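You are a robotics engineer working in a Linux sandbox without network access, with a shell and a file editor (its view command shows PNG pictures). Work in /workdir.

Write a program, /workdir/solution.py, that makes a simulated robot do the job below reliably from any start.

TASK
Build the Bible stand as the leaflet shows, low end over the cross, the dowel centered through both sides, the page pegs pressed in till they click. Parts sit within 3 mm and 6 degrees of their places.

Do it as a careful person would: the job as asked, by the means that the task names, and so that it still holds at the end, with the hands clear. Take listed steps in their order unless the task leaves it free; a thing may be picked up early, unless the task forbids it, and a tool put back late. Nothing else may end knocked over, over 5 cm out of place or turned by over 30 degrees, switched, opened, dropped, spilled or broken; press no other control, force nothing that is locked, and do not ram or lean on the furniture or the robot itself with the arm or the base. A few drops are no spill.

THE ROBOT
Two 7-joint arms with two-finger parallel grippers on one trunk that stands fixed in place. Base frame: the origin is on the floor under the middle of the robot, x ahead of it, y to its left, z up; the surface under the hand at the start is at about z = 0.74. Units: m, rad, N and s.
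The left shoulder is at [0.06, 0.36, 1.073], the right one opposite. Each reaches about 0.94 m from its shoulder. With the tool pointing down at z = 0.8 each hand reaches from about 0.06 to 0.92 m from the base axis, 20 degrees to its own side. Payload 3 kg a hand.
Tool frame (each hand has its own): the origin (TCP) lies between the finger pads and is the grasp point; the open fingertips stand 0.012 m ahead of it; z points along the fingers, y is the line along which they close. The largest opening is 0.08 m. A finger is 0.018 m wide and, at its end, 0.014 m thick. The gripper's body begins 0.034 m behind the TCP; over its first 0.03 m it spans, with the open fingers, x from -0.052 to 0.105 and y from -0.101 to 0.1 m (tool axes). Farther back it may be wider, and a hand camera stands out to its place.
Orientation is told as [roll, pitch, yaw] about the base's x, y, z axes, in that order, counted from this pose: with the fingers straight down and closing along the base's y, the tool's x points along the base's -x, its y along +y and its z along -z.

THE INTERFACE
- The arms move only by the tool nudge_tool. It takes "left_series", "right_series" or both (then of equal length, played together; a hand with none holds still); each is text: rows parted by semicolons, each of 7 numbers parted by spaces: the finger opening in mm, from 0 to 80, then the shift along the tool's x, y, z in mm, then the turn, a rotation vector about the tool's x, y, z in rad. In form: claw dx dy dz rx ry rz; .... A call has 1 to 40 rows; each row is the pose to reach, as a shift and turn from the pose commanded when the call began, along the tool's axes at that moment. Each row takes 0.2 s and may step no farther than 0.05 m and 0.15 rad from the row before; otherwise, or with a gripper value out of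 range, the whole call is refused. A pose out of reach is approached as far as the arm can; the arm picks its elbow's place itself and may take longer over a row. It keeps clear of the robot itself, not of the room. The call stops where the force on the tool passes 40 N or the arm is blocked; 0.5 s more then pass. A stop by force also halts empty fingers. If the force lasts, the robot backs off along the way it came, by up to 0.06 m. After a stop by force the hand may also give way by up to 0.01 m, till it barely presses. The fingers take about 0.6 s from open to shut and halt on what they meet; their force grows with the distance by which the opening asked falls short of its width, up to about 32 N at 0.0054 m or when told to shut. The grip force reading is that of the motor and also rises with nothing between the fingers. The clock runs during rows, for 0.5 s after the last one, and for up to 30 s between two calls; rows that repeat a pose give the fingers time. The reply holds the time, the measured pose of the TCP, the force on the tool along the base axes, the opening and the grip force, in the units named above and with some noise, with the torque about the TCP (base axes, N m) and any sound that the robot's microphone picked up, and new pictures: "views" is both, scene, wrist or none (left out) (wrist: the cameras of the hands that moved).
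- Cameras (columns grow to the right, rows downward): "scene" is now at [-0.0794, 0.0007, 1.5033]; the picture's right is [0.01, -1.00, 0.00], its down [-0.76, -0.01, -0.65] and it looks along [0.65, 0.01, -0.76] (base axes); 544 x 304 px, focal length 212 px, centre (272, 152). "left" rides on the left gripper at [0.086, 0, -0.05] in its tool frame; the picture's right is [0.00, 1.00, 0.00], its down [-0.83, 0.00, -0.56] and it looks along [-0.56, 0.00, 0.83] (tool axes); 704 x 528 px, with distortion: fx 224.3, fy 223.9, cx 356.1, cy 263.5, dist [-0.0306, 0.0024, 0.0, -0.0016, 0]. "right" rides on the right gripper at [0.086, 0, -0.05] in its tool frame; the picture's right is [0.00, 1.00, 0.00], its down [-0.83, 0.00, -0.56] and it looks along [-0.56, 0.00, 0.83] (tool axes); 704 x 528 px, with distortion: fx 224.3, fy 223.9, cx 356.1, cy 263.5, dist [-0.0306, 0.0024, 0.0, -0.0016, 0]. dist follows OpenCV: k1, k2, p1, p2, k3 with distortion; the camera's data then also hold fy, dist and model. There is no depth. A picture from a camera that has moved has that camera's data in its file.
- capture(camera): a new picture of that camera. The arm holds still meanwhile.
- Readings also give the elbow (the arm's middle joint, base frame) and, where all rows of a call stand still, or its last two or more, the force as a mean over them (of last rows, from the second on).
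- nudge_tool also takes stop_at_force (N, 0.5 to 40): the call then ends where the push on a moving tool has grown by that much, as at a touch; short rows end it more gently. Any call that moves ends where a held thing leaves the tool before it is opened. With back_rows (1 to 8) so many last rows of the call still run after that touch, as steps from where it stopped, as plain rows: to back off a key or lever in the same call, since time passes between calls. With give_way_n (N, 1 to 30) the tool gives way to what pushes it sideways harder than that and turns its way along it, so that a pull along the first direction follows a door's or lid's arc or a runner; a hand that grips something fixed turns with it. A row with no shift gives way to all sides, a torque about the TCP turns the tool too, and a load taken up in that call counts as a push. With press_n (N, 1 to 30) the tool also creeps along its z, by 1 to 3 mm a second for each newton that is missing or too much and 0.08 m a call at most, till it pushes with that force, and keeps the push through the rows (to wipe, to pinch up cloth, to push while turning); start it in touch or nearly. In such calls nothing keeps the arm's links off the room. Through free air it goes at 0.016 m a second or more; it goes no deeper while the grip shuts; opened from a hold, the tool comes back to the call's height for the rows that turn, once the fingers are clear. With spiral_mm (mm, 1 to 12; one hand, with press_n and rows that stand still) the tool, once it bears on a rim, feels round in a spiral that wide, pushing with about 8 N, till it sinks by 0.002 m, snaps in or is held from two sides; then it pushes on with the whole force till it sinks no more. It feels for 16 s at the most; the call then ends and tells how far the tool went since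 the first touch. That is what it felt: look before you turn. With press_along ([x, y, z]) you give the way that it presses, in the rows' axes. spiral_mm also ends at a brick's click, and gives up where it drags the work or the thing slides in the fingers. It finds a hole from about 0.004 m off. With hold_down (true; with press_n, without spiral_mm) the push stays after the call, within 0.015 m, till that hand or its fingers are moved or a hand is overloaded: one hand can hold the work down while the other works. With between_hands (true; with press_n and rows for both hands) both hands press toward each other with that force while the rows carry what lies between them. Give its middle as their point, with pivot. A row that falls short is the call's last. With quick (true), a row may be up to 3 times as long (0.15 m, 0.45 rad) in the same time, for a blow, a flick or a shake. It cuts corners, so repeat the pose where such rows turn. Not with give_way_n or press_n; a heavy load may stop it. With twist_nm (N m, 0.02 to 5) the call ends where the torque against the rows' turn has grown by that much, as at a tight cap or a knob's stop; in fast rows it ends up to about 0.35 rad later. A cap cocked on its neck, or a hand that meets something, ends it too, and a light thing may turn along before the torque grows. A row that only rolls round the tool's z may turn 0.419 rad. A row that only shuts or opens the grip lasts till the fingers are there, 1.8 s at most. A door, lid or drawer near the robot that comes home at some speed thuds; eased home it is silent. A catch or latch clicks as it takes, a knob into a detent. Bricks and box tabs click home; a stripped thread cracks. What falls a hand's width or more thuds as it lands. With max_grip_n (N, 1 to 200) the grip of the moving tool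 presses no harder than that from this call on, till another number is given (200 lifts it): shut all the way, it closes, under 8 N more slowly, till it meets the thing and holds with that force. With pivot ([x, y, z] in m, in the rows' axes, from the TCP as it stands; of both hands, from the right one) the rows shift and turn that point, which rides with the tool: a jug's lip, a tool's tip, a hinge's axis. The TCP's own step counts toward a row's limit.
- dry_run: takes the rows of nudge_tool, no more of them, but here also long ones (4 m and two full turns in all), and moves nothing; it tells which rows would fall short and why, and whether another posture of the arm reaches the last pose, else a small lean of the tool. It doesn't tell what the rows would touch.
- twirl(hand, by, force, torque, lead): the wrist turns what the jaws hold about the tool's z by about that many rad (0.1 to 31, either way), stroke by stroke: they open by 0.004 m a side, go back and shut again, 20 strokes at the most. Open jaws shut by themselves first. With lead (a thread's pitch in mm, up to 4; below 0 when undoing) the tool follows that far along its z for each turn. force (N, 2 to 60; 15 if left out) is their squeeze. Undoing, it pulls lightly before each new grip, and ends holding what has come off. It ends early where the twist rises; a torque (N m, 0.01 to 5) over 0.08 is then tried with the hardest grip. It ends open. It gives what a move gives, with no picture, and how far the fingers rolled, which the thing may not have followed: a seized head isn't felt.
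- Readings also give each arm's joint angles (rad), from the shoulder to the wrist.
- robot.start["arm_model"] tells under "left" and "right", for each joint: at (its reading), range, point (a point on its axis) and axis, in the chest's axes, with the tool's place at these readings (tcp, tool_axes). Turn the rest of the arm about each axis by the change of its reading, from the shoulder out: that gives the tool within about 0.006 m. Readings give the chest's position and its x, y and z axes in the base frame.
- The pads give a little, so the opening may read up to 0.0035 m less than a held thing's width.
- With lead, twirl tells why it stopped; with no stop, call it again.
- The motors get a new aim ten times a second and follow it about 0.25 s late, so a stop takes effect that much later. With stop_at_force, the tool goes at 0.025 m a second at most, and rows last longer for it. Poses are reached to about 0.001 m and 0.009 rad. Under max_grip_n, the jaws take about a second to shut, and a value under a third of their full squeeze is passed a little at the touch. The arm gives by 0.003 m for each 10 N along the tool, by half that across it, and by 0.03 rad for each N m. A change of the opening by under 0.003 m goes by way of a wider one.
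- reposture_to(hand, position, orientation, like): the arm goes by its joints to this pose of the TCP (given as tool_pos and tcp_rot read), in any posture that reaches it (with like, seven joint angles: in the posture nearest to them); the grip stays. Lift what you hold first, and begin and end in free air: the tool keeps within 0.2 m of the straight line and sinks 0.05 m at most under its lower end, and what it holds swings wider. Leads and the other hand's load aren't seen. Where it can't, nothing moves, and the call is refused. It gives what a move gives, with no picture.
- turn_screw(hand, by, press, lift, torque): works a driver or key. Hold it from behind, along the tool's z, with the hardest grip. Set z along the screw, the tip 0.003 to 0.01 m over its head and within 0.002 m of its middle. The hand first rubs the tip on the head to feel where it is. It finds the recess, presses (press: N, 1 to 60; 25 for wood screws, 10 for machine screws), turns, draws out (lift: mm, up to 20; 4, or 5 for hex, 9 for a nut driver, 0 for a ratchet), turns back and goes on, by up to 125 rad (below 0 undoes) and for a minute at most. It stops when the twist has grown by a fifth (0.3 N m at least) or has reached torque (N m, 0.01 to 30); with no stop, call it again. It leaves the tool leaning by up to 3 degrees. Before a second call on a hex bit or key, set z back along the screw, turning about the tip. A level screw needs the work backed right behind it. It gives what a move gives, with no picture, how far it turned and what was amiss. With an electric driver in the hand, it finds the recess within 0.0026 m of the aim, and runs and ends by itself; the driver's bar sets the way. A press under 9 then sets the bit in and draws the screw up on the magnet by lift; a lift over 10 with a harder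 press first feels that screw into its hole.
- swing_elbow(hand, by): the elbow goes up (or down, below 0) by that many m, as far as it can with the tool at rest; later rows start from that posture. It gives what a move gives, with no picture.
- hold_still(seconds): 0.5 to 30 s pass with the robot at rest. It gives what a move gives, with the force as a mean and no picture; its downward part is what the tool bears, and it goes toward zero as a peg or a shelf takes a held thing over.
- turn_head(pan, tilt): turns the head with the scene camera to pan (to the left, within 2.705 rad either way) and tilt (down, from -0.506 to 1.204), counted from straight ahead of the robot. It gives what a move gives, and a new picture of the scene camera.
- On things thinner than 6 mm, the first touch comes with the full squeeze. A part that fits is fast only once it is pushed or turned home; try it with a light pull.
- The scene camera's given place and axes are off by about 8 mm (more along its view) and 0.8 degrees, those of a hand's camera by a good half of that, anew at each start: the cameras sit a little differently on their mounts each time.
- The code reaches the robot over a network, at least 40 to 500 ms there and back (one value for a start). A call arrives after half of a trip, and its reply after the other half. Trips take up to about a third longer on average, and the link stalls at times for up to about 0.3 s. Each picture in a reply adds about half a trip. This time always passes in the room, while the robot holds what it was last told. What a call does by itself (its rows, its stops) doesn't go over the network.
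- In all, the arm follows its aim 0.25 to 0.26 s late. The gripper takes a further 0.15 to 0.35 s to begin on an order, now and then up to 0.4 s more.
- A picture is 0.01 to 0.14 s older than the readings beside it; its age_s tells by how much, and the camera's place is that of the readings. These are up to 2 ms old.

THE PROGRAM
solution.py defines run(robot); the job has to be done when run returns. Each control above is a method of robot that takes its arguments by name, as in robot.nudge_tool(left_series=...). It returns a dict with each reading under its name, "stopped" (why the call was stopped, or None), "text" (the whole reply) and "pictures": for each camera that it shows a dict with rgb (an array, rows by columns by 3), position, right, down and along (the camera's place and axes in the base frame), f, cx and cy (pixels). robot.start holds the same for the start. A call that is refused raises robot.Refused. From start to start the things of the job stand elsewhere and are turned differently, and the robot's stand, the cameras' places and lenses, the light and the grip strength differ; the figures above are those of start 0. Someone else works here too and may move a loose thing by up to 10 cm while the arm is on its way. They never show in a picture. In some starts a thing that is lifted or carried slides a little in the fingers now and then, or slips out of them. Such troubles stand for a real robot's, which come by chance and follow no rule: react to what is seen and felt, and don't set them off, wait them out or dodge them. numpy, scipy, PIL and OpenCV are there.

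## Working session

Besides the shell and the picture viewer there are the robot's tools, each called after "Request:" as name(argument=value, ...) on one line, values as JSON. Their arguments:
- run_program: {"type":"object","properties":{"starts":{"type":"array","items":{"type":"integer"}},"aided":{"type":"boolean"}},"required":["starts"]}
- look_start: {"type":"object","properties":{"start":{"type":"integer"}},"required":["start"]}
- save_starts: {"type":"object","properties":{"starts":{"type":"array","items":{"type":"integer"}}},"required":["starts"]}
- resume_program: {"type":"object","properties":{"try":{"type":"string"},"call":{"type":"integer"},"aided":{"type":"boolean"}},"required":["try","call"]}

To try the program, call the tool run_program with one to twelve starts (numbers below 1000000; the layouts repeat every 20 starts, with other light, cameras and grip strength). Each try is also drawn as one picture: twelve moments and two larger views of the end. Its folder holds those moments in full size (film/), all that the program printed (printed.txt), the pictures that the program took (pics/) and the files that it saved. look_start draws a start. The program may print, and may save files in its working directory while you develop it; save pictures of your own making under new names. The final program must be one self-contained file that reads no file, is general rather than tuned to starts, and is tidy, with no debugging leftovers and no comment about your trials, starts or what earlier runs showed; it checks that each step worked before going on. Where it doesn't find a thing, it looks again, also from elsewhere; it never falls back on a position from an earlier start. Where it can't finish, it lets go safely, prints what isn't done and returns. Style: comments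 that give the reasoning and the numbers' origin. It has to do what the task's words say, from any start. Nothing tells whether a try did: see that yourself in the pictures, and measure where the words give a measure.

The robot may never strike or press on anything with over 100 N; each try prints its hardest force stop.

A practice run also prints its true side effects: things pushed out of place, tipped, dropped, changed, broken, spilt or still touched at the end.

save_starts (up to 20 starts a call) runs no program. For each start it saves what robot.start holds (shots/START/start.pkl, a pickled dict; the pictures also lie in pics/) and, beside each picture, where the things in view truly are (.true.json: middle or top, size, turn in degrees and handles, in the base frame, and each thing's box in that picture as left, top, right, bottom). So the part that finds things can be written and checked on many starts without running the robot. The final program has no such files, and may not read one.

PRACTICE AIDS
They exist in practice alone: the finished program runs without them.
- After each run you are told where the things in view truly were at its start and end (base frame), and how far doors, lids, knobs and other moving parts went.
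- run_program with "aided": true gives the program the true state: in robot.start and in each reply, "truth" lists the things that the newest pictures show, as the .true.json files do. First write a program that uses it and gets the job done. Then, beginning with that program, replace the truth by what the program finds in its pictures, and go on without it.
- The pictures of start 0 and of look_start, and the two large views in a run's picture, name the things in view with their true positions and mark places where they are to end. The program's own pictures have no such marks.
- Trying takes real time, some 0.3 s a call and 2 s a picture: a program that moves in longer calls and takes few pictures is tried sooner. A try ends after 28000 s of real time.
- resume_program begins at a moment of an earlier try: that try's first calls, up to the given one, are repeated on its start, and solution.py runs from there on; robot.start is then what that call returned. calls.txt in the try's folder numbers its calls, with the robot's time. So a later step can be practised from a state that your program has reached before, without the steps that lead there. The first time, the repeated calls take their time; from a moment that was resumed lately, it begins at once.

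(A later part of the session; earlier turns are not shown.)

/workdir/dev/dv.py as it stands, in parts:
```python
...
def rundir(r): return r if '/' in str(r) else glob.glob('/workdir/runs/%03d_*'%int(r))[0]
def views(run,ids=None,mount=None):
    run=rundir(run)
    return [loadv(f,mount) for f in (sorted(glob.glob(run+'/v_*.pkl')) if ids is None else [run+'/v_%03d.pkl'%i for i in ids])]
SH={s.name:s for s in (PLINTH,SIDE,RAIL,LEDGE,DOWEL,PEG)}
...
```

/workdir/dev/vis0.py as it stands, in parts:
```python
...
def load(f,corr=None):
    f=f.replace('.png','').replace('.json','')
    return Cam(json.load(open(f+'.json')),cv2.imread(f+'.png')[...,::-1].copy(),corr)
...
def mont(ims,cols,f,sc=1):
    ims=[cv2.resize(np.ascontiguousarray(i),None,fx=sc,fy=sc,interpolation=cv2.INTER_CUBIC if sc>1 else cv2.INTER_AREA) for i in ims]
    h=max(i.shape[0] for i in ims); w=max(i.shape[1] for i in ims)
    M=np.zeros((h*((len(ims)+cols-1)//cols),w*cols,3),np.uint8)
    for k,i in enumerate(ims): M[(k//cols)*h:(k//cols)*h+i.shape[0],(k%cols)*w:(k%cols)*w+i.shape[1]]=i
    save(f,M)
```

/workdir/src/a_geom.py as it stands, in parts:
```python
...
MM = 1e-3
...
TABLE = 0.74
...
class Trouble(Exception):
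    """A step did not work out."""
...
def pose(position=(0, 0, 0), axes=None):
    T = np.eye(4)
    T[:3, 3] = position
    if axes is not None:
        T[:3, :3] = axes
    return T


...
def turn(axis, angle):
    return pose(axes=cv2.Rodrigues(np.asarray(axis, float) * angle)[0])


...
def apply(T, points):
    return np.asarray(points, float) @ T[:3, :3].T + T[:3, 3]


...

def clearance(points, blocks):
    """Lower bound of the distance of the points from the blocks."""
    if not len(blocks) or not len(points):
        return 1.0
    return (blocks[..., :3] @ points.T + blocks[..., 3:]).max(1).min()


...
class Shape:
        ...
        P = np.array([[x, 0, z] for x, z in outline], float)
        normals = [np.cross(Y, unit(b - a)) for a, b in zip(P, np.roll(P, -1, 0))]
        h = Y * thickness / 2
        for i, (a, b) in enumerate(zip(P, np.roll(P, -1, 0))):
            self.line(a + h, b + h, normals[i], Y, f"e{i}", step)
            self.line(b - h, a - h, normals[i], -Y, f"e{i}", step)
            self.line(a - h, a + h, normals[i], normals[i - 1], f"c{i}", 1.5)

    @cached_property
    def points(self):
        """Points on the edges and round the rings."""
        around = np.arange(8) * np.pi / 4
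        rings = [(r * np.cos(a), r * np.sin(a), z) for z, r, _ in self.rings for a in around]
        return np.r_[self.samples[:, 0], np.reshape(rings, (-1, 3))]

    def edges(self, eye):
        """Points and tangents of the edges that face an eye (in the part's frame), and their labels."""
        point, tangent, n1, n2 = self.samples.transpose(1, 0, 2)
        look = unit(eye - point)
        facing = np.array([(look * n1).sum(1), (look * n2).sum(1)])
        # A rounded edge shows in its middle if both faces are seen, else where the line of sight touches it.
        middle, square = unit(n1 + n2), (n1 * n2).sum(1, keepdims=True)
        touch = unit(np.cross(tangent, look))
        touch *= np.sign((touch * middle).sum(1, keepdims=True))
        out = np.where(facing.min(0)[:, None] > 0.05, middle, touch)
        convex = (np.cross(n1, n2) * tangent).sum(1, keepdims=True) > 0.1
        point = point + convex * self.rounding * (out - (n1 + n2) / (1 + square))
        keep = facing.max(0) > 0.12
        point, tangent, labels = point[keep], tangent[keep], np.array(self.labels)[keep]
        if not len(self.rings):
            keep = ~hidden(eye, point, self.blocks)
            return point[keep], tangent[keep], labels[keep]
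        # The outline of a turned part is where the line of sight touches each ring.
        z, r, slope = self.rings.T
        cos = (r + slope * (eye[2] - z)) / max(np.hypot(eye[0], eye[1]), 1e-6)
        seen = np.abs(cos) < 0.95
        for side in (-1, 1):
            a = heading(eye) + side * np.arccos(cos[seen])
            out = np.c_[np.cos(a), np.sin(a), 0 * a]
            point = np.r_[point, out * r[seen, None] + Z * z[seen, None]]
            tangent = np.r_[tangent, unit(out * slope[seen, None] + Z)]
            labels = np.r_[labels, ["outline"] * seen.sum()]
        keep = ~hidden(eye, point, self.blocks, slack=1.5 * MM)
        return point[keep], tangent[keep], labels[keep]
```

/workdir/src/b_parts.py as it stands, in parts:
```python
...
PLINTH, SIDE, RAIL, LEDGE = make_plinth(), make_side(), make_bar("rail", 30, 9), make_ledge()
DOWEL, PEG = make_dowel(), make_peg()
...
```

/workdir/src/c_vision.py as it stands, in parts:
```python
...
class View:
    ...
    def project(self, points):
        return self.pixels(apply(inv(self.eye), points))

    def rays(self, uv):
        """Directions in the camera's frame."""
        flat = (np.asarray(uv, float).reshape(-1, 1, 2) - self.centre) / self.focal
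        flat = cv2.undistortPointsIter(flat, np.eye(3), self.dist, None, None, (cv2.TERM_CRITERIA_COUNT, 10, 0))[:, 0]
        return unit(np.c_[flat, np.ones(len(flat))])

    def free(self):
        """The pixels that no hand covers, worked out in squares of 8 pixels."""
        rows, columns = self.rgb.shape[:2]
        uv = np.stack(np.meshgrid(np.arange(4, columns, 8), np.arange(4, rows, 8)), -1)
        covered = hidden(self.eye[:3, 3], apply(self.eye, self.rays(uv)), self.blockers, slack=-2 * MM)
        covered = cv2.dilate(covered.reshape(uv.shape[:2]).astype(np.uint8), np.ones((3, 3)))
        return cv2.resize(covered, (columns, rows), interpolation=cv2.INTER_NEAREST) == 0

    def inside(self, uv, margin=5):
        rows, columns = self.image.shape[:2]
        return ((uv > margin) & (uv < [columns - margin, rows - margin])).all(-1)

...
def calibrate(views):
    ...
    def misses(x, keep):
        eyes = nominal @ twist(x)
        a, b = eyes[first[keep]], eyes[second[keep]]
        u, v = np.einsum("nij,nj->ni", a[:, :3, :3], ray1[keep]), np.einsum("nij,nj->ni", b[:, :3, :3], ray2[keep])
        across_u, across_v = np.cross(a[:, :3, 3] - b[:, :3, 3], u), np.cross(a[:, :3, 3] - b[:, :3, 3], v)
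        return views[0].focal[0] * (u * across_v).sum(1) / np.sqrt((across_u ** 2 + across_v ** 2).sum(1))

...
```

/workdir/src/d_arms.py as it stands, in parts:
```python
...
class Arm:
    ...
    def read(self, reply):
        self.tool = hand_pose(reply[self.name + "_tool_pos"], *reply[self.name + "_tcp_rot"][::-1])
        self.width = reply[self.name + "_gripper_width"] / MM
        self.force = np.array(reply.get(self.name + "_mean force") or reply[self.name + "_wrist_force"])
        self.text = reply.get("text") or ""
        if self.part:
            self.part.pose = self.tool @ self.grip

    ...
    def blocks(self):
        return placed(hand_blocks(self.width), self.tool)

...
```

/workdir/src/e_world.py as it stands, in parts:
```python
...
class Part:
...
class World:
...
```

View /workdir/dev/a.png

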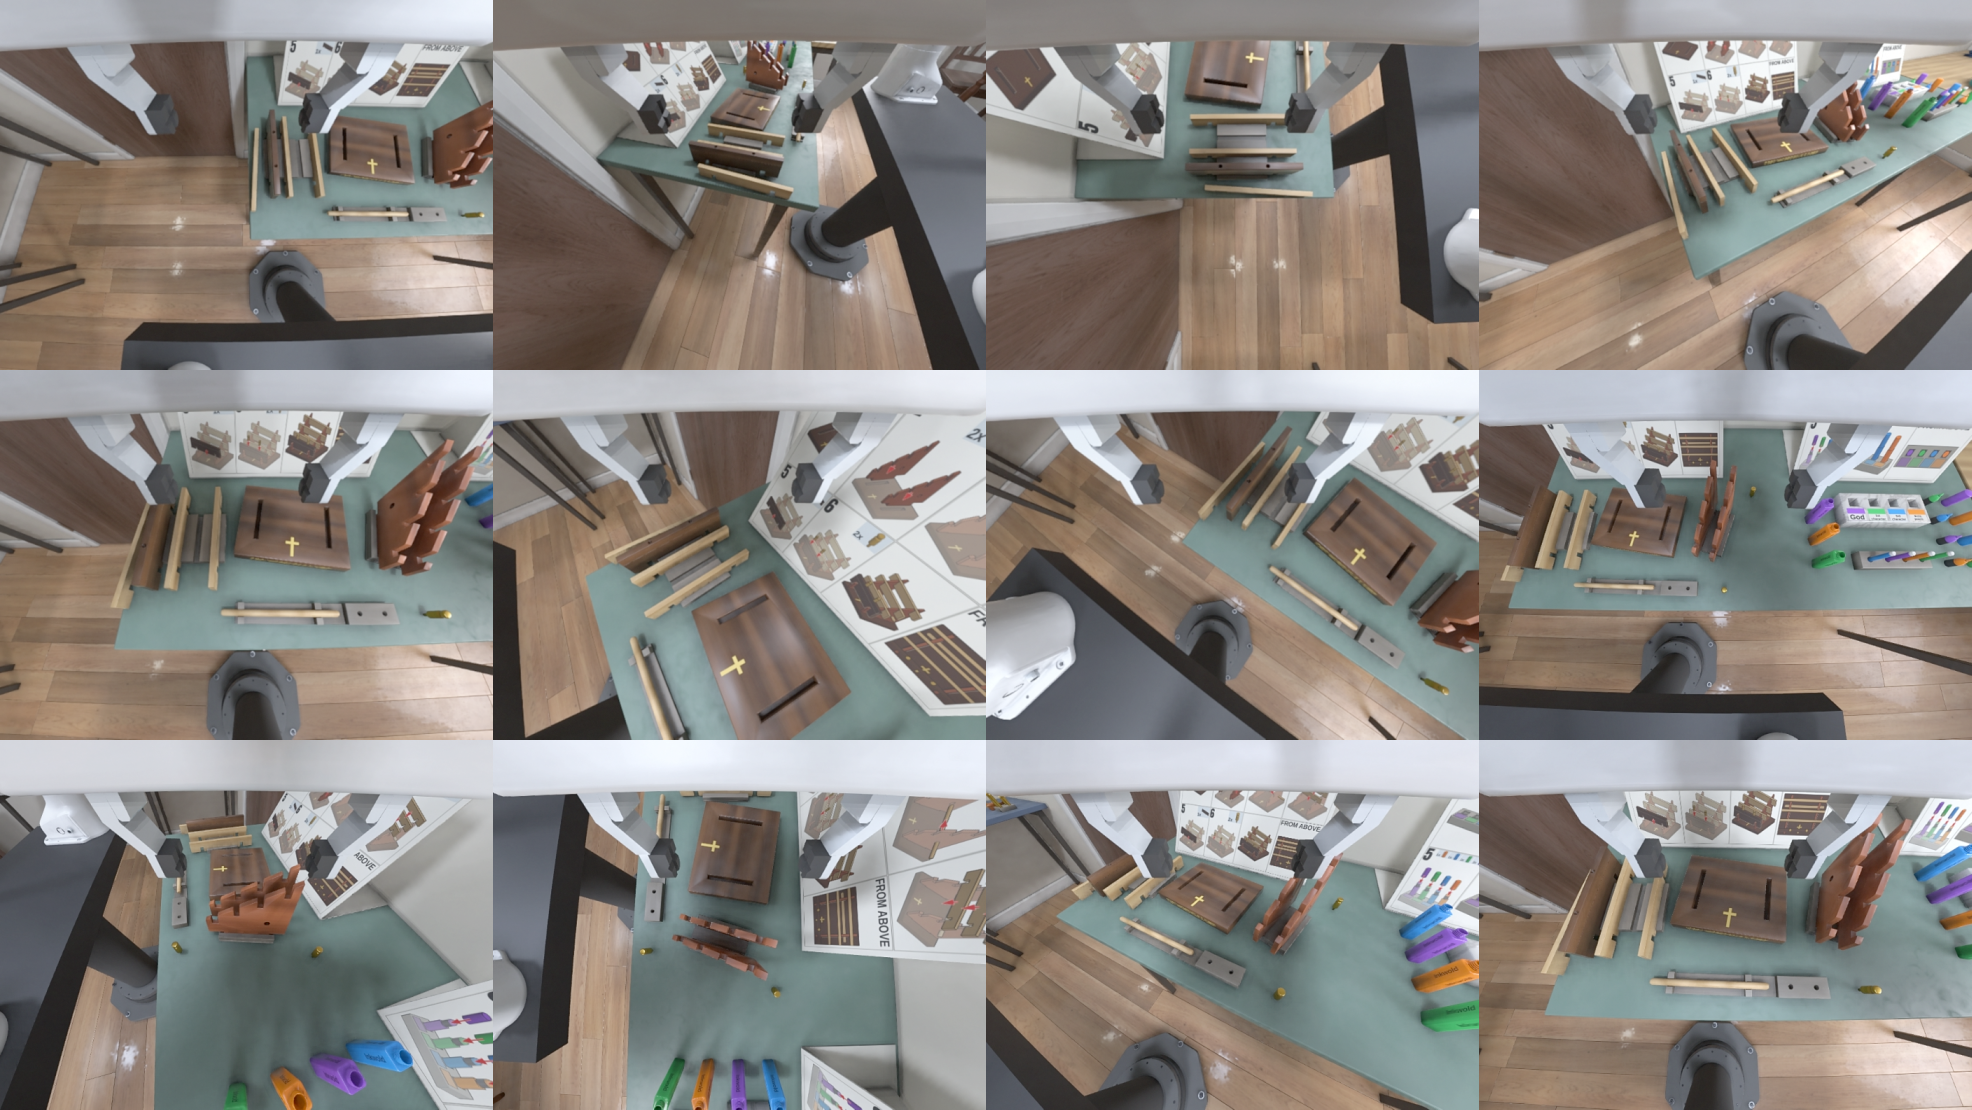

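```bash
cd /workdir/dev && cat >> dv.py <<'EOF'
def survey(run):
    """first 14 views with the refined mounts, and the parts as first found"""
    run=rundir(run); d=pickle.load(open(sorted(glob.glob(run+'/state_*.pkl'))[0],'rb'))
    V=views(run,range(1,15),{h:a['mount'] for h,a in d['arms'].items()})
    w=World(); w.parts=[Part(SH[n],T) for n,T,s,h in d['parts']]; w.plinth=[p for p in w.parts if p.shape is PLINTH][0]
    return V,w
RUNS=['/workdir/runs/011_start0']+['/workdir/runs/012_start%d'%i for i in range(1,13)]
def label_image(v,parts,step=2):
    uv=np.stack(np.meshgrid(np.arange(0,704,step),np.arange(0,528,step)),-1); rays=v.rays(uv)@v.eye[:3,:3].T; e=v.eye[:3,3]
    depth=np.full(len(rays),9.); lab=np.full(len(rays),-1)
    for i,p in enumerate(parts):
        B=p.blocks(); start=(B[...,:3]@e+B[...,3]+.0012)[...,None]; rate=B[...,:3]@rays.T; cut=-start/np.where(abs(rate)<1e-12,1e-12,rate)
        en=np.where(rate<0,cut,0).max(1); le=np.where(rate>=0,cut,9).min(1); d=np.where(en<le,en,9).min(0)
        lab[d<depth]=i; depth=np.minimum(d,depth)
    z=e[2]+depth*rays[:,2]
    return lab.reshape(uv.shape[:2]),z.reshape(uv.shape[:2])
EOF
cat > t12.py <<'EOF'
from dv import *
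out=[]
for run in RUNS:
    V,w=survey(run); S={}; tabs={}
    for v in V:
        lab,z=label_image(v,w.parts); im=v.image[::2,::2]+1; free=v.free()[::2,::2]; L=np.log(im)
        g=(L[...,1]-L[...,0]>.12)&(np.abs(L[...,1]-L[...,2])<.25)&free&(lab<0)&(im[...,1]>40)
        tab=np.median(im[g],0); tabs.setdefault(v.hand,[]).append(tab)
        S.setdefault('table',[]).append(L[g][::20]-np.log(tab))
        for i,p in enumerate(w.parts):
            m=(lab==i)&free&(z>(.765 if p.shape in (SIDE,RAIL,LEDGE) else .745)); S.setdefault(p.shape.name,[]).append(L[m]-np.log(tab))
    print(run[-7:],{h:(np.median(t,0).round().tolist(),np.ptp(np.array(t)[:,1]).round()) for h,t in tabs.items()})
    S={k:np.concatenate(s) for k,s in S.items()}; out.append(S)
pickle.dump(out,open('/tmp/col.pkl','wb'))
for k in out[0]:
    print(k)
    for S in out:
        s=S[k]; f=np.c_[s[:,0]-s[:,1],s[:,2]-s[:,1],s[:,1]]; print('   ',np.percentile(f,[10,50,90],axis=0).T.ravel())
EOF
python3 t12.py; python3 -c "import matplotlib; print(matplotlib.__version__)"; python3 -c "import cv2; print(cv2.__version__)"
```

```text
_start0 {'left': ([77.0, 87.0, 77.0], np.float32(48.0)), 'right': ([95.0, 108.0, 91.0], np.float32(38.0))}
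_start1 {'left': ([90.0, 104.0, 93.0], np.float32(27.0)), 'right': ([86.0, 103.0, 93.0], np.float32(27.0))}
_start2 {'left': ([68.0, 78.0, 68.0], np.float32(26.0)), 'right': ([63.0, 78.0, 79.0], np.float32(42.0))}
_start3 {'left': ([74.0, 87.0, 79.0], np.float32(44.0)), 'right': ([68.0, 80.0, 71.0], np.float32(20.0))}
_start4 {'left': ([80.0, 97.0, 92.0], np.float32(17.0)), 'right': ([74.0, 88.0, 81.0], np.float32(31.0))}
_start5 {'left': ([72.0, 90.0, 83.0], np.float32(32.0)), 'right': ([82.0, 97.0, 88.0], np.float32(41.0))}
_start6 {'left': ([94.0, 107.0, 96.0], np.float32(37.0)), 'right': ([81.0, 96.0, 88.0], np.float32(29.0))}
_start7 {'left': ([79.0, 93.0, 80.0], np.float32(34.0)), 'right': ([67.0, 82.0, 75.0], np.float32(18.0))}
_start8 {'left': ([92.0, 115.0, 112.0], np.float32(53.0)), 'right': ([76.0, 96.0, 95.0], np.float32(42.0))}
_start9 {'left': ([94.0, 112.0, 107.0], np.float32(36.0)), 'right': ([104.0, 120.0, 111.0], np.float32(44.0))}
start10 {'left': ([90.0, 110.0, 108.0], np.float32(35.0)), 'right': ([78.0, 96.0, 96.0], np.float32(27.0))}
start11 {'left': ([81.0, 97.0, 89.0], np.float32(22.0)), 'right': ([94.0, 117.0, 105.0], np.float32(22.0))}
start12 {'left': ([76.0, 90.0, 83.0], np.float32(28.0)), 'right': ([66.0, 78.0, 72.0], np.float32(20.0))}
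table
    [-0.01  0.    0.01 -0.03  0.    0.02 -0.28 -0.    0.21]
    [-0.02  0.    0.03 -0.03 -0.    0.02 -0.37  0.    0.19]
    [-0.02  0.01  0.03 -0.05  0.    0.04 -0.28 -0.    0.28]
    [-0.02  0.    0.03 -0.03 -0.    0.02 -0.3   0.    0.21]
    [-0.02  0.01  0.04 -0.03 -0.    0.03 -0.36 -0.    0.2 ]
    [-0.03  0.01  0.05 -0.06 -0.    0.04 -0.39 -0.    0.22]
    [-0.02  0.    0.03 -0.03 -0.    0.02 -0.35 -0.    0.19]
    [-0.03  0.    0.03 -0.03  0.    0.03 -0.3   0.    0.26]
    [-0.03  0.    0.05 -0.02  0.    0.03 -0.36 -0.    0.23]
    [-0.02  0.01  0.04 -0.03 -0.    0.02 -0.28  0.    0.22]
    [-0.03  0.    0.04 -0.02  0.    0.02 -0.38 -0.    0.23]
    [-0.04  0.01  0.05 -0.05  0.    0.05 -0.33 -0.    0.17]
    [-0.03  0.01  0.04 -0.03  0.    0.03 -0.34 -0.    0.3 ]
plinth
    [ 0.46  0.54  0.61 -0.33 -0.17 -0.07 -1.18 -0.78 -0.32]
    [ 0.41  0.5   0.56 -0.25 -0.15 -0.05 -1.03 -0.58 -0.26]
    [ 0.38  0.53  0.71 -0.52 -0.16  0.02 -0.82 -0.4   0.08]
    [ 0.4   0.5   0.57 -0.28 -0.17 -0.06 -0.9  -0.58 -0.21]
    [ 0.41  0.51  0.57 -0.28 -0.16 -0.06 -1.04 -0.6  -0.31]
    [ 0.33  0.48  0.56 -0.25 -0.13  0.05 -0.87 -0.5  -0.01]
    [ 0.36  0.49  0.56 -0.25 -0.13 -0.   -0.95 -0.54 -0.16]
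    [ 0.38  0.48  0.56 -0.28 -0.16 -0.05 -1.04 -0.59 -0.24]
    [ 0.39  0.48  0.55 -0.24 -0.14 -0.03 -0.94 -0.57 -0.19]
    [ 0.37  0.5   0.57 -0.23 -0.13  0.02 -0.99 -0.58 -0.12]
    [ 0.41  0.5   0.56 -0.25 -0.15 -0.08 -1.04 -0.63 -0.31]
    [ 0.43  0.51  0.59 -0.3  -0.19 -0.09 -0.88 -0.6  -0.37]
    [ 0.34  0.49  0.57 -0.26 -0.14  0.02 -0.88 -0.51 -0.02]
side
    [ 0.66  0.8   0.98 -0.54 -0.39 -0.14 -1.38 -0.8  -0.19]
    [ 0.68  0.85  0.98 -0.57 -0.44 -0.19 -1.45 -0.9  -0.27]
    [ 0.72  0.92  1.24 -0.92 -0.55 -0.25 -1.8  -0.84 -0.02]
    [ 0.67  0.81  1.02 -0.57 -0.4  -0.15 -1.66 -0.92 -0.1 ]
    [ 0.69  0.82  0.99 -0.56 -0.43 -0.2  -1.43 -0.85 -0.27]
    [ 0.68  0.82  1.07 -0.64 -0.45 -0.18 -1.78 -1.   -0.29]
    [ 0.66  0.81  0.99 -0.55 -0.4  -0.16 -1.46 -0.82 -0.12]
    [ 0.65  0.82  1.01 -0.61 -0.43 -0.15 -1.53 -0.92 -0.13]
    [ 0.62  0.78  0.99 -0.5  -0.34 -0.14 -1.61 -0.97 -0.17]
    [ 0.67  0.81  0.98 -0.52 -0.39 -0.15 -1.55 -0.96 -0.36]
    [ 0.64  0.81  0.92 -0.47 -0.41 -0.16 -1.24 -0.79 -0.22]
    [ 0.68  0.82  0.94 -0.54 -0.41 -0.18 -1.26 -0.75 -0.03]
    [ 0.58  0.81  0.98 -0.56 -0.41 -0.09 -1.42 -0.83 -0.02]
rail
    [ 0.4   0.46  0.51 -0.44 -0.34 -0.21 -0.3   0.1   0.42]
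    [ 0.36  0.43  0.49 -0.41 -0.31 -0.2  -0.3   0.02  0.43]
    [ 0.36  0.46  0.59 -0.63 -0.32 -0.19  0.06  0.36  0.65]
    [ 0.35  0.4   0.44 -0.36 -0.29 -0.21 -0.1   0.28  0.52]
    [ 0.37  0.44  0.5  -0.42 -0.32 -0.21 -0.37 -0.05  0.38]
    [ 0.34  0.4   0.46 -0.39 -0.28 -0.2  -0.19  0.22  0.45]
    [ 0.35  0.4   0.45 -0.36 -0.29 -0.21 -0.16  0.21  0.41]
    [ 0.35  0.41  0.45 -0.35 -0.28 -0.2  -0.1   0.29  0.51]
    [ 0.35  0.39  0.44 -0.35 -0.28 -0.2  -0.25  0.24  0.43]
    [ 0.34  0.42  0.47 -0.36 -0.29 -0.21 -0.38 -0.01  0.39]
    [ 0.35  0.41  0.47 -0.39 -0.29 -0.21 -0.32  0.08  0.47]
    [ 0.34  0.4   0.48 -0.39 -0.3  -0.2  -0.22  0.14  0.4 ]
    [ 0.36  0.42  0.45 -0.36 -0.3  -0.2  -0.13  0.3   0.44]
ledge
    [ 0.48  0.62  0.68 -0.44 -0.32 -0.05 -1.21 -0.76 -0.34]
    [ 0.45  0.58  0.64 -0.42 -0.32 -0.1  -1.26 -0.89 -0.45]
    [ 0.46  0.67  0.79 -0.7  -0.43 -0.1  -1.   -0.53 -0.16]
    [ 0.43  0.57  0.62 -0.41 -0.3  -0.12 -1.07 -0.65 -0.35]
    [ 0.47  0.59  0.66 -0.42 -0.31 -0.13 -1.29 -0.98 -0.65]
    [ 0.39  0.56  0.64 -0.44 -0.29 -0.09 -1.12 -0.72 -0.34]
    [ 0.44  0.58  0.64 -0.41 -0.29 -0.1  -1.13 -0.68 -0.32]
    [ 0.45  0.59  0.64 -0.43 -0.32 -0.12 -1.07 -0.65 -0.32]
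    [ 0.42  0.57  0.63 -0.4  -0.31 -0.1  -1.12 -0.74 -0.46]
    [ 0.44  0.57  0.64 -0.4  -0.28 -0.1  -1.3  -0.94 -0.5 ]
    [ 0.45  0.57  0.63 -0.4  -0.31 -0.11 -1.3  -0.86 -0.52]
    [ 0.47  0.56  0.63 -0.42 -0.3  -0.15 -1.13 -0.77 -0.51]
    [ 0.45  0.61  0.67 -0.45 -0.36 -0.11 -1.19 -0.72 -0.38]
dowel
    [ 0.37  0.41  0.46 -0.32 -0.24 -0.18 -0.15  0.24  0.57]
    [ 0.35  0.37  0.41 -0.29 -0.22 -0.18 -0.03  0.33  0.49]
    [ 0.36  0.43  0.55 -0.56 -0.28 -0.19 -0.12  0.37  0.68]
    [ 0.34  0.38  0.42 -0.32 -0.24 -0.19 -0.1   0.33  0.57]
    [ 0.35  0.38  0.42 -0.3  -0.23 -0.19 -0.04  0.34  0.5 ]
    [ 0.34  0.39  0.43 -0.33 -0.25 -0.18 -0.34  0.3   0.59]
    [ 0.32  0.37  0.42 -0.3  -0.22 -0.15 -0.26  0.31  0.6 ]
    [ 0.34  0.37  0.42 -0.3  -0.23 -0.18 -0.06  0.33  0.56]
    [ 0.33  0.37  0.41 -0.29 -0.22 -0.17 -0.1   0.33  0.54]
    [ 0.35  0.39  0.44 -0.31 -0.24 -0.19 -0.16  0.24  0.46]
    [ 0.34  0.37  0.41 -0.28 -0.23 -0.18 -0.07  0.29  0.5 ]
    [ 0.32  0.36  0.4  -0.28 -0.2  -0.15 -0.06  0.26  0.44]
    [ 0.34  0.39  0.44 -0.32 -0.25 -0.17 -0.29  0.29  0.59]
peg
    [ 0.23  0.36  0.47 -1.32 -0.82 -0.34 -0.63 -0.35  0.37]
    [ 0.22  0.36  0.48 -1.26 -0.79 -0.34 -0.79 -0.4   0.04]
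    [ 0.26  0.41  0.55 -1.5  -0.92 -0.38 -0.55 -0.17  0.6 ]
    [ 0.21  0.36  0.46 -1.47 -0.98 -0.4  -0.72 -0.5   0.17]
    [ 0.21  0.36  0.47 -1.2  -0.78 -0.33 -0.66 -0.35  0.19]
    [ 0.25  0.37  0.48 -1.55 -1.05 -0.44 -0.76 -0.47  0.39]
    [ 0.24  0.37  0.48 -1.32 -0.85 -0.37 -0.81 -0.4   0.02]
    [ 0.22  0.37  0.47 -1.42 -0.81 -0.34 -0.77 -0.33  0.33]
    [ 0.22  0.35  0.45 -1.27 -0.86 -0.39 -0.77 -0.53  0.22]
    [ 0.23  0.36  0.47 -1.24 -0.83 -0.36 -0.66 -0.38  0.17]
    [ 0.2   0.35  0.46 -1.17 -0.74 -0.33 -0.81 -0.44 -0.07]
    [ 0.23  0.36  0.47 -1.27 -0.81 -0.37 -0.71 -0.37  0.09]
    [ 0.23  0.38  0.49 -1.47 -0.88 -0.34 -0.63 -0.39  0.55]
4.12.0Traceback (most recent call last):
  File "<string>", line 1, in <module>
    import matplotlib; print(matplotlib.__version__)
    ^^^^^^^^^^^^^^^^^
ModuleNotFoundError: No module named 'matplotlib'
```

```bash
cd /workdir/dev && cat > t13.py <<'EOF'
from dv import *
ims=[]
for run in (RUNS[2],RUNS[5]):
    V,w=survey(run)
    P=np.stack(np.meshgrid(np.arange(.3,.75,.005),np.arange(-.5,.4,.005),TABLE),-1).reshape(-1,3)
    for v in V:
        uv=v.project(P); uv=uv[v.inside(uv)].astype(int); uv=uv[v.free()[uv[:,1],uv[:,0]]]; L=np.log(v.image[uv[:,1],uv[:,0]]+1)
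        f=2*L[:,1]-L[:,0]-L[:,2]; g=(f>.12)&(L[:,1]-L[:,0]>.06)
        print(v.n,len(uv),'%.2f'%g.mean(),np.exp(np.median(L[g],0)),np.median(L[g,0]-L[g,1]).round(3),np.median(L[g,2]-L[g,1]).round(3),'hand',v.image[500:,100:600].mean((0,1)))
    ims+=[v.rgb[::-1,::-1] for v in V[:6]]
mont(ims,6,'a.png',.47)
EOF
python3 t13.py
```

```text
1 12149 0.26 [70.39 78.76 67.35] -0.114 -0.139 hand [181.71 176.24 176.64]
2 13430 0.18 [67.31 74.93 64.62] -0.101 -0.134 hand [91.42 76.61 65.58]
3 7243 0.32 [69.92 77.31 67.39] -0.12 -0.127 hand [97.08 86.99 79.9 ]
4 13090 0.23 [53.06 61.16 52.99] -0.127 -0.145 hand [93.77 88.22 87.39]
5 12785 0.27 [66.55 75.37 65.67] -0.116 -0.14 hand [166.04 158.04 154.92]
6 9378 0.29 [61.13 68.47 58.44] -0.126 -0.144 hand [208.78 195.48 184.5 ]
7 10277 0.33 [68.08 76.92 66.94] -0.115 -0.139 hand [231.66 223.36 218.12]
8 13263 0.13 [86.89 95.49 81.67] -0.078 -0.176 hand [204.97 185.74 178.55]
9 13311 0.11 [ 98.94 106.53  88.21] -0.068 -0.188 hand [244.73 224.18 198.98]
10 8667 0.08 [88.81 95.2  81.98] -0.067 -0.17 hand [254.56 238.79 220.47]
11 12968 0.13 [89.67 98.67 83.76] -0.078 -0.183 hand [252.38 229.21 209.5 ]
12 12992 0.08 [89.56 98.63 85.67] -0.089 -0.154 hand [196.03 176.53 168.6 ]
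13 10382 0.05 [65.57 71.31 59.57] -0.076 -0.174 hand [106.35  93.48  87.49]
14 9998 0.14 [83.14 91.35 78.22] -0.078 -0.171 hand [112.06 102.9  101.66]
1 12571 0.33 [60.08 72.54 64.39] -0.179 -0.108 hand [149.61 152.51 152.5 ]
2 13375 0.22 [62.99 75.72 68.28] -0.167 -0.112 hand [93.55 85.   73.26]
3 7398 0.26 [47.59 57.79 52.64] -0.199 -0.113 hand [94.95 90.17 81.06]
4 13123 0.29 [66.45 77.81 69.93] -0.176 -0.111 hand [106.98 105.51 101.11]
5 13146 0.29 [62.14 74.8  64.92] -0.184 -0.122 hand [140.55 141.68 139.37]
6 9412 0.20 [60.32 72.64 64.85] -0.204 -0.094 hand [169.61 168.72 161.59]
7 10303 0.35 [68.11 81.39 71.9 ] -0.184 -0.111 hand [209.44 211.68 209.58]
8 13547 0.42 [68.58 79.78 70.57] -0.148 -0.122 hand [199.44 199.73 202.2 ]
9 12782 0.36 [64.74 74.87 65.11] -0.146 -0.141 hand [220.11 207.34 189.88]
10 8313 0.55 [72.24 83.46 72.11] -0.143 -0.141 hand [245.1  240.89 235.11]
11 13091 0.39 [78.08 90.68 79.19] -0.151 -0.138 hand [227.84 220.29 212.67]
12 13290 0.27 [71.93 83.83 73.11] -0.149 -0.117 hand [178.22 176.25 175.11]
13 10476 0.29 [78.6  92.54 83.51] -0.14 -0.104 hand [145.68 139.04 130.91]
14 9981 0.33 [ 86.07 100.54  90.89] -0.156 -0.108 hand [154.33 151.49 148.56]
```

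View /workdir/dev/a.png

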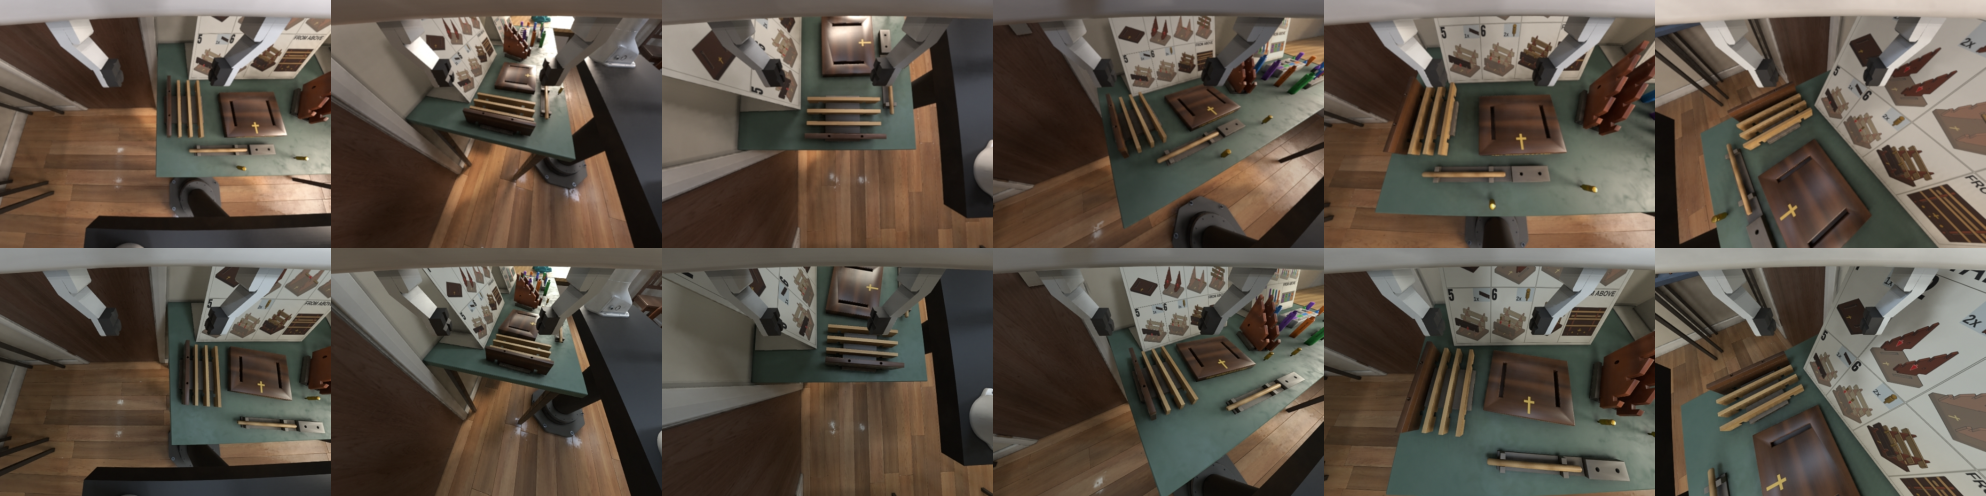

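```bash
cd /workdir && cat > src/cv_volume.py <<'EOF'
EOF
rm src/cv_volume.py; cd src; git init -q .. 2>/dev/null; mv d_arms.py e_arms.py.tmp; mv e_world.py f_world.py.tmp; mv f_task.py g_task.py; mv e_arms.py.tmp e_arms.py; mv f_world.py.tmp f_world.py; rm -rf ../.git
cat > d_volume.py <<'EOF'


# --------------------------------------------------------------------------
# Finding: the pictures vote on what each cell of space over the table is made of.
# --------------------------------------------------------------------------

# Mean and deviation of log(red / green), log(blue / green) and log(green), less the table's.
# Measured against the table like this, they hold in any light and for any camera.
COLOURS = {"table": ((0.0, 0.0, -0.2), (0.045, 0.06, 0.7)),
           "pale": ((0.40, -0.28, 0.2), (0.08, 0.12, 0.45)),
           "red": ((0.86, -0.43, -0.85), (0.16, 0.25, 0.8)),
           "dark": ((0.54, -0.22, -0.72), (0.11, 0.20, 0.45)),
           "brass": ((0.36, -1.0, -0.3), (0.14, 0.40, 0.7))}
MATERIALS = {PLINTH: "dark", SIDE: "red", LEDGE: "dark", RAIL: "pale", DOWEL: "pale", PEG: "brass"}


class Volume:
    CELL = 3 * MM
    CORNER = np.array([0.21, -0.60, TABLE + CELL / 2])
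    SIZE = (200, 360, 88)

    def __init__(self, views):
        nx, ny, nz = self.SIZE
        self.ground = self.CORNER + self.CELL * np.stack(np.meshgrid(range(nx), range(ny), 0, indexing="ij"), -1)[:, :, 0]
        votes = np.zeros((nz, nx, ny, 8), np.uint8)
        for view in views:
            camera = np.array([[view.focal[0], 0, view.centre[0]], [0, view.focal[1], view.centre[1]], [0, 0, 1]])
            maps = cv2.undistort(self.classify(view), camera, view.dist)
            to_image = camera @ inv(view.eye)[:3]
            for k in range(nz):
                # Columns of a layer run along y, rows along x.
                H = np.c_[to_image[:, [1, 0]] * self.CELL, to_image @ np.r_[self.CORNER + k * self.CELL * Z, 1]]
                layer = cv2.warpPerspective(maps, H, (ny, nx), flags=cv2.WARP_INVERSE_MAP | cv2.INTER_NEAREST)
                layer[H[2, 0] * np.arange(ny) + H[2, 1] * np.arange(nx)[:, None] + H[2, 2] < 0.03] = 0
                votes[k] += layer
        votes = votes.transpose(3, 1, 2, 0)
        seen = np.maximum(votes[6], 50).astype(np.float32)
        green = votes[0] / seen
        # The floor has the colours of wood, so only what is over the table counts.
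        top = cv2.morphologyEx((green[..., 0] > 0.5).astype(np.uint8), cv2.MORPH_OPEN, np.ones((3, 3)))
        if not top.any():
            raise Trouble("the table is not in the pictures")
        self.table = cv2.fillConvexPoly(0 * top, cv2.convexHull(cv2.findNonZero(top)), 1)
        over = cv2.dilate(self.table, np.ones((9, 9)))[..., None] > 0
        # A cell through which a camera sees the table is empty, so that vote counts double.
        self.votes = {name: (over * np.clip(votes[i] / seen - 2 * green, -0.3, 1)).astype(np.float16)
                      for i, name in enumerate([*COLOURS, "other"]) if i}

    def classify(self, view):
        """For each pixel, 0 to 12 points for each colour and for none of them, and 12 if it counts at all."""
        free, log = view.free(), np.log(view.image + 1)
        colour = np.dstack([log[..., 0] - log[..., 1], log[..., 2] - log[..., 1], log[..., 1]])
        uv = view.project(self.ground[::2, ::2].reshape(-1, 3))
        column, row = uv[view.inside(uv)].astype(int).T
        ground = colour[row, column][free[row, column]]
        # Warm or cold light trades red for blue; the table's excess of green, about 0.27, stays.
        ground = ground[np.abs(ground[:, 0] + ground[:, 1] + 0.29) < 0.12]
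        maps = np.zeros(free.shape + (8,), np.uint8)
        if len(ground) > 50:
            colour -= np.median(ground, 0).astype(np.float32)
            likeness = np.dstack([np.exp(-0.25 * (((colour - np.float32(mean)) / np.float32(deviation)) ** 2).sum(2) ** 1.5)
                                  for mean, deviation in COLOURS.values()])
            maps[..., :7] = np.rint(12 * np.dstack([likeness, likeness.max(2) < 0.05, free])) * free[..., None]
        return maps

    def cells(self, points):
        index = np.rint((points - self.CORNER) / self.CELL).astype(np.intp)
        return np.ravel_multi_index(tuple(np.moveaxis(index, -1, 0)), self.SIZE, mode="clip")

    def points(self, mask):
        return self.CORNER + self.CELL * np.argwhere(mask)

    def score(self, shape, poses):
        """For each pose: the votes for the shape's material inside it, less half of those just outside."""
        votes, means = self.votes[MATERIALS[shape]].ravel(), []
        for points in shape.probes:
            points = points @ poses[:, :3, :3].transpose(0, 2, 1) + poses[:, None, :3, 3]
            means.append(np.where(points[..., 2] < TABLE, -0.3, votes[self.cells(points)]).mean(1, dtype=np.float32))
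        return means[0] - 0.5 * np.maximum(means[1], 0)

    def explain(self, part):
        """Takes the votes away in and around a part that has been found."""
        corners = apply(part.pose, part.shape.points)
        low, high = np.clip((np.array([corners.min(0), corners.max(0)]) - self.CORNER) / self.CELL + [[-3], [4]], 0, self.SIZE).astype(int)
        points = self.points(np.ones(high - low)) + low * self.CELL
        near = self.cells(points[distances(points, part.blocks()) < 5 * MM])
        for votes in self.votes.values():
            votes.ravel()[near] = 0

    def search(self, shape, random):
        """The likeliest poses of a shape, best first: random guesses, of which the best climb uphill."""
        votes = self.votes[MATERIALS[shape]]
        seeds = self.points(votes > max(0.3, 0.6 * votes.max()))
        if not len(seeds):
            return []
        # Most things stand or lie square to the table; a fallen one may lean in any way.
        count = 30000
        square = random.random((count, 1)) < [0, 0.7, 0.6]
        angles = random.uniform(-np.pi, np.pi, (count, 3)) * [1, 0.3, 1]
        angles = np.where(square, random.integers(4, size=(count, 3)) * [0, shape is PEG, 1] * np.pi / 2, angles)
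        poses = np.tile(np.eye(4), (count, 1, 1))
        if shape is PLINTH:
            angles[:, 1:] = 0
        poses[:, :3, :3] = Rotation.from_euler("ZYX", angles).as_matrix() @ turn(Y, np.pi / 2 * bool(len(shape.rings)))[:3, :3]
        inside = shape.probes[0]
        poses[:, :3, 3] = random.choice(seeds, count) - np.einsum("nij,nj->ni", poses[:, :3, :3], random.choice(inside, count))
        poses = poses[np.argsort(-np.concatenate([self.score(shape, some) for some in np.split(poses, 10)]))[:100]]
        middle = inside.mean(0)
        lever = np.sqrt(inside.var(0).sum() - inside.var(0)) + 3 * MM
        for step in np.repeat([12, 6, 3, 1.5], 4) * MM:
            moves = random.normal(size=(100, 30, 6)) * (random.random((100, 30, 6)) < 0.35) * step / np.r_[1, 1, 1, lever]
            moves[:, 0] = 0
            children = np.tile(np.eye(4), (3000, 1, 1))
            children[:, :3, :3] = Rotation.from_rotvec(moves[..., 3:].reshape(-1, 3)).as_matrix()
            children[:, :3, 3] = moves[..., :3].reshape(-1, 3) + middle - children[:, :3, :3] @ middle
            children = poses[:, None] @ children.reshape(100, 30, 4, 4)
            scores = self.score(shape, children.reshape(-1, 4, 4)).reshape(100, 30)
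            poses = children[np.arange(100), scores.argmax(1)]
        return list(poses[np.argsort(-scores.max(1))])
EOF
python3 - <<'EOF'
s=open('/workdir/src/a_geom.py').read()
s=s.replace('''def clearance(points, blocks):
    """Lower bound of the distance of the points from the blocks."""
    if not len(blocks) or not len(points):
        return 1.0
    return (blocks[..., :3] @ points.T + blocks[..., 3:]).max(1).min()
''','''def distances(points, blocks):
    """Lower bound of the distance of each point from the blocks; below zero inside one."""
    return (blocks[..., :3] @ points.T + blocks[..., 3:]).max(1).min(0, initial=1.0)


def clearance(points, blocks):
    return distances(points, blocks).min(initial=1.0)
''')
s=s.replace('''    def edges(self, eye):''','''    @cached_property
    def probes(self):
        """Points spread evenly inside the shape, and others 3 to 8 mm outside it."""
        low, high = self.points.min(0) - 8 * MM, self.points.max(0) + 8 * MM
        points = low + (high - low) * (np.arange(4000)[:, None] * [0.8191725, 0.6710436, 0.5497005] % 1)
        gap = distances(points, self.blocks)
        return points[gap < -0.3 * MM][:90], points[gap > 3 * MM][:60]

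    def edges(self, eye):''')
open('/workdir/src/a_geom.py','w').write(s)
EOF
cd ../dev; cat > t14.py <<'EOF'
from dv import *
import time
KIT=[PLINTH,SIDE,SIDE,LEDGE,RAIL,RAIL,RAIL,DOWEL,PEG,PEG]
def err(shape,T,w):
    P=apply(T,shape.points); from scipy.spatial import cKDTree
    d=[cKDTree(apply(p.pose,shape.points)).query(P)[0] for p in w.parts if p.shape is shape]; i=np.argmin([x.mean() for x in d]); return d[i].mean()*1e3,[p for p in w.parts if p.shape is shape][i]
for run in [RUNS[int(i)] for i in sys.argv[1].split(',')]:
    V,w=survey(run); t=time.time(); vol=Volume(V); print(run,'volume %.1fs'%(time.time()-t)); rnd=np.random.default_rng(0)
    ims=[np.dstack([np.clip(vol.votes[k].max(2).astype(np.float32),0,1)*255]*3).astype(np.uint8)[::-1,::-1] for k in vol.votes]+[np.dstack([vol.table*255]*3)[::-1,::-1]]
    mont(ims,3,'a.png',1.8)
    for sh in KIT:
        t=time.time(); C=vol.search(sh,rnd); sc=vol.score(sh,np.array(C)); e,p=err(sh,C[0],w)
        print('  %-7s %.1fs true %.2f'%(sh.name,time.time()-t,vol.score(sh,p.pose[None])[0]),' '.join('%.2f/%.1f'%(sc[i],err(sh,C[i],w)[0]) for i in (0,1,2,3,5,10,20,50)))
        vol.explain(p)
EOF
python3 t14.py 2,8
```

```text
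/workdir/runs/012_start2 volume 4.4s
  plinth  1.5s true 0.50 0.54/4.0 0.54/7.5 0.53/4.1 0.53/8.1 0.53/3.8 0.53/4.0 0.53/6.1 0.53/5.1
  side    1.2s true 0.62 0.66/2.2 0.66/2.2 0.65/3.2 0.65/3.2 0.65/3.1 0.65/5.3 0.63/6.0 0.57/12.2
  side    1.0s true 0.62 0.66/2.2 0.65/1.5 0.65/3.0 0.65/3.2 0.65/3.5 0.64/4.3 0.62/7.9 0.58/10.1
  ledge   0.8s true 0.40 0.60/272.6 0.59/276.3 0.59/272.3 0.59/275.9 0.58/275.4 0.54/292.8 0.52/253.2 0.51/254.3
  rail    0.7s true 0.59 0.68/4.0 0.68/4.0 0.67/3.9 0.67/3.7 0.67/4.4 0.65/5.2 0.62/3.6 0.59/8.4
  rail    0.8s true 0.59 0.68/4.0 0.67/3.5 0.67/4.9 0.67/3.7 0.66/3.1 0.66/3.1 0.64/3.7 0.60/8.1
  rail    1.0s true 0.59 0.68/3.8 0.68/4.7 0.68/4.3 0.67/4.2 0.66/4.1 0.65/3.7 0.62/8.5 0.59/8.1
  dowel   1.0s true 0.63 0.69/155.3 0.69/155.1 0.68/157.3 0.68/154.8 0.68/154.5 0.68/157.7 0.67/157.5 0.65/2.5
  peg     0.9s true 0.54 0.59/2.6 0.59/2.5 0.59/1.2 0.59/2.2 0.59/1.6 0.58/2.4 0.58/1.5 0.56/2.8
  peg     0.9s true 0.54 0.60/2.4 0.59/2.7 0.59/2.8 0.59/2.6 0.59/1.6 0.58/1.2 0.58/2.3 0.56/2.8
/workdir/runs/012_start8 volume 3.5s
  plinth  0.9s true 0.63 0.69/5.5 0.69/8.1 0.69/7.0 0.69/5.8 0.69/8.0 0.69/6.3 0.68/6.6 0.67/4.0
  side    0.9s true 0.64 0.69/4.5 0.68/4.6 0.68/4.3 0.68/4.3 0.68/3.8 0.67/3.4 0.66/7.4 0.60/13.8
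  side    0.8s true 0.64 0.68/4.7 0.68/5.1 0.68/4.2 0.68/2.8 0.68/3.4 0.67/3.5 0.65/4.6 0.61/12.4
  ledge   0.8s true 0.48 0.73/248.5 0.69/249.2 0.69/245.8 0.68/248.6 0.68/243.3 0.67/240.2 0.67/247.1 0.64/253.0
  rail    0.8s true 0.69 0.75/4.4 0.74/4.1 0.74/4.8 0.73/4.1 0.73/3.2 0.71/1.7 0.71/4.6 0.67/3.5
  rail    0.9s true 0.69 0.74/4.7 0.74/4.2 0.74/3.9 0.74/4.1 0.72/2.3 0.71/2.8 0.70/5.5 0.67/8.0
  rail    0.9s true 0.69 0.74/4.4 0.74/5.0 0.74/2.7 0.74/4.0 0.73/2.7 0.71/3.6 0.70/2.5 0.67/4.6
  dowel   1.0s true 0.71 0.77/122.2 0.76/123.6 0.76/122.6 0.76/121.2 0.76/121.4 0.76/122.3 0.74/138.7 0.72/169.8
  peg     0.9s true 0.61 0.69/2.6 0.69/2.5 0.69/2.5 0.69/1.1 0.68/1.1 0.68/1.3 0.67/1.4 0.66/1.3
  peg     0.8s true 0.61 0.69/2.6 0.69/1.3 0.69/1.3 0.69/0.9 0.69/1.0 0.68/2.6 0.67/2.5 0.66/2.9
```

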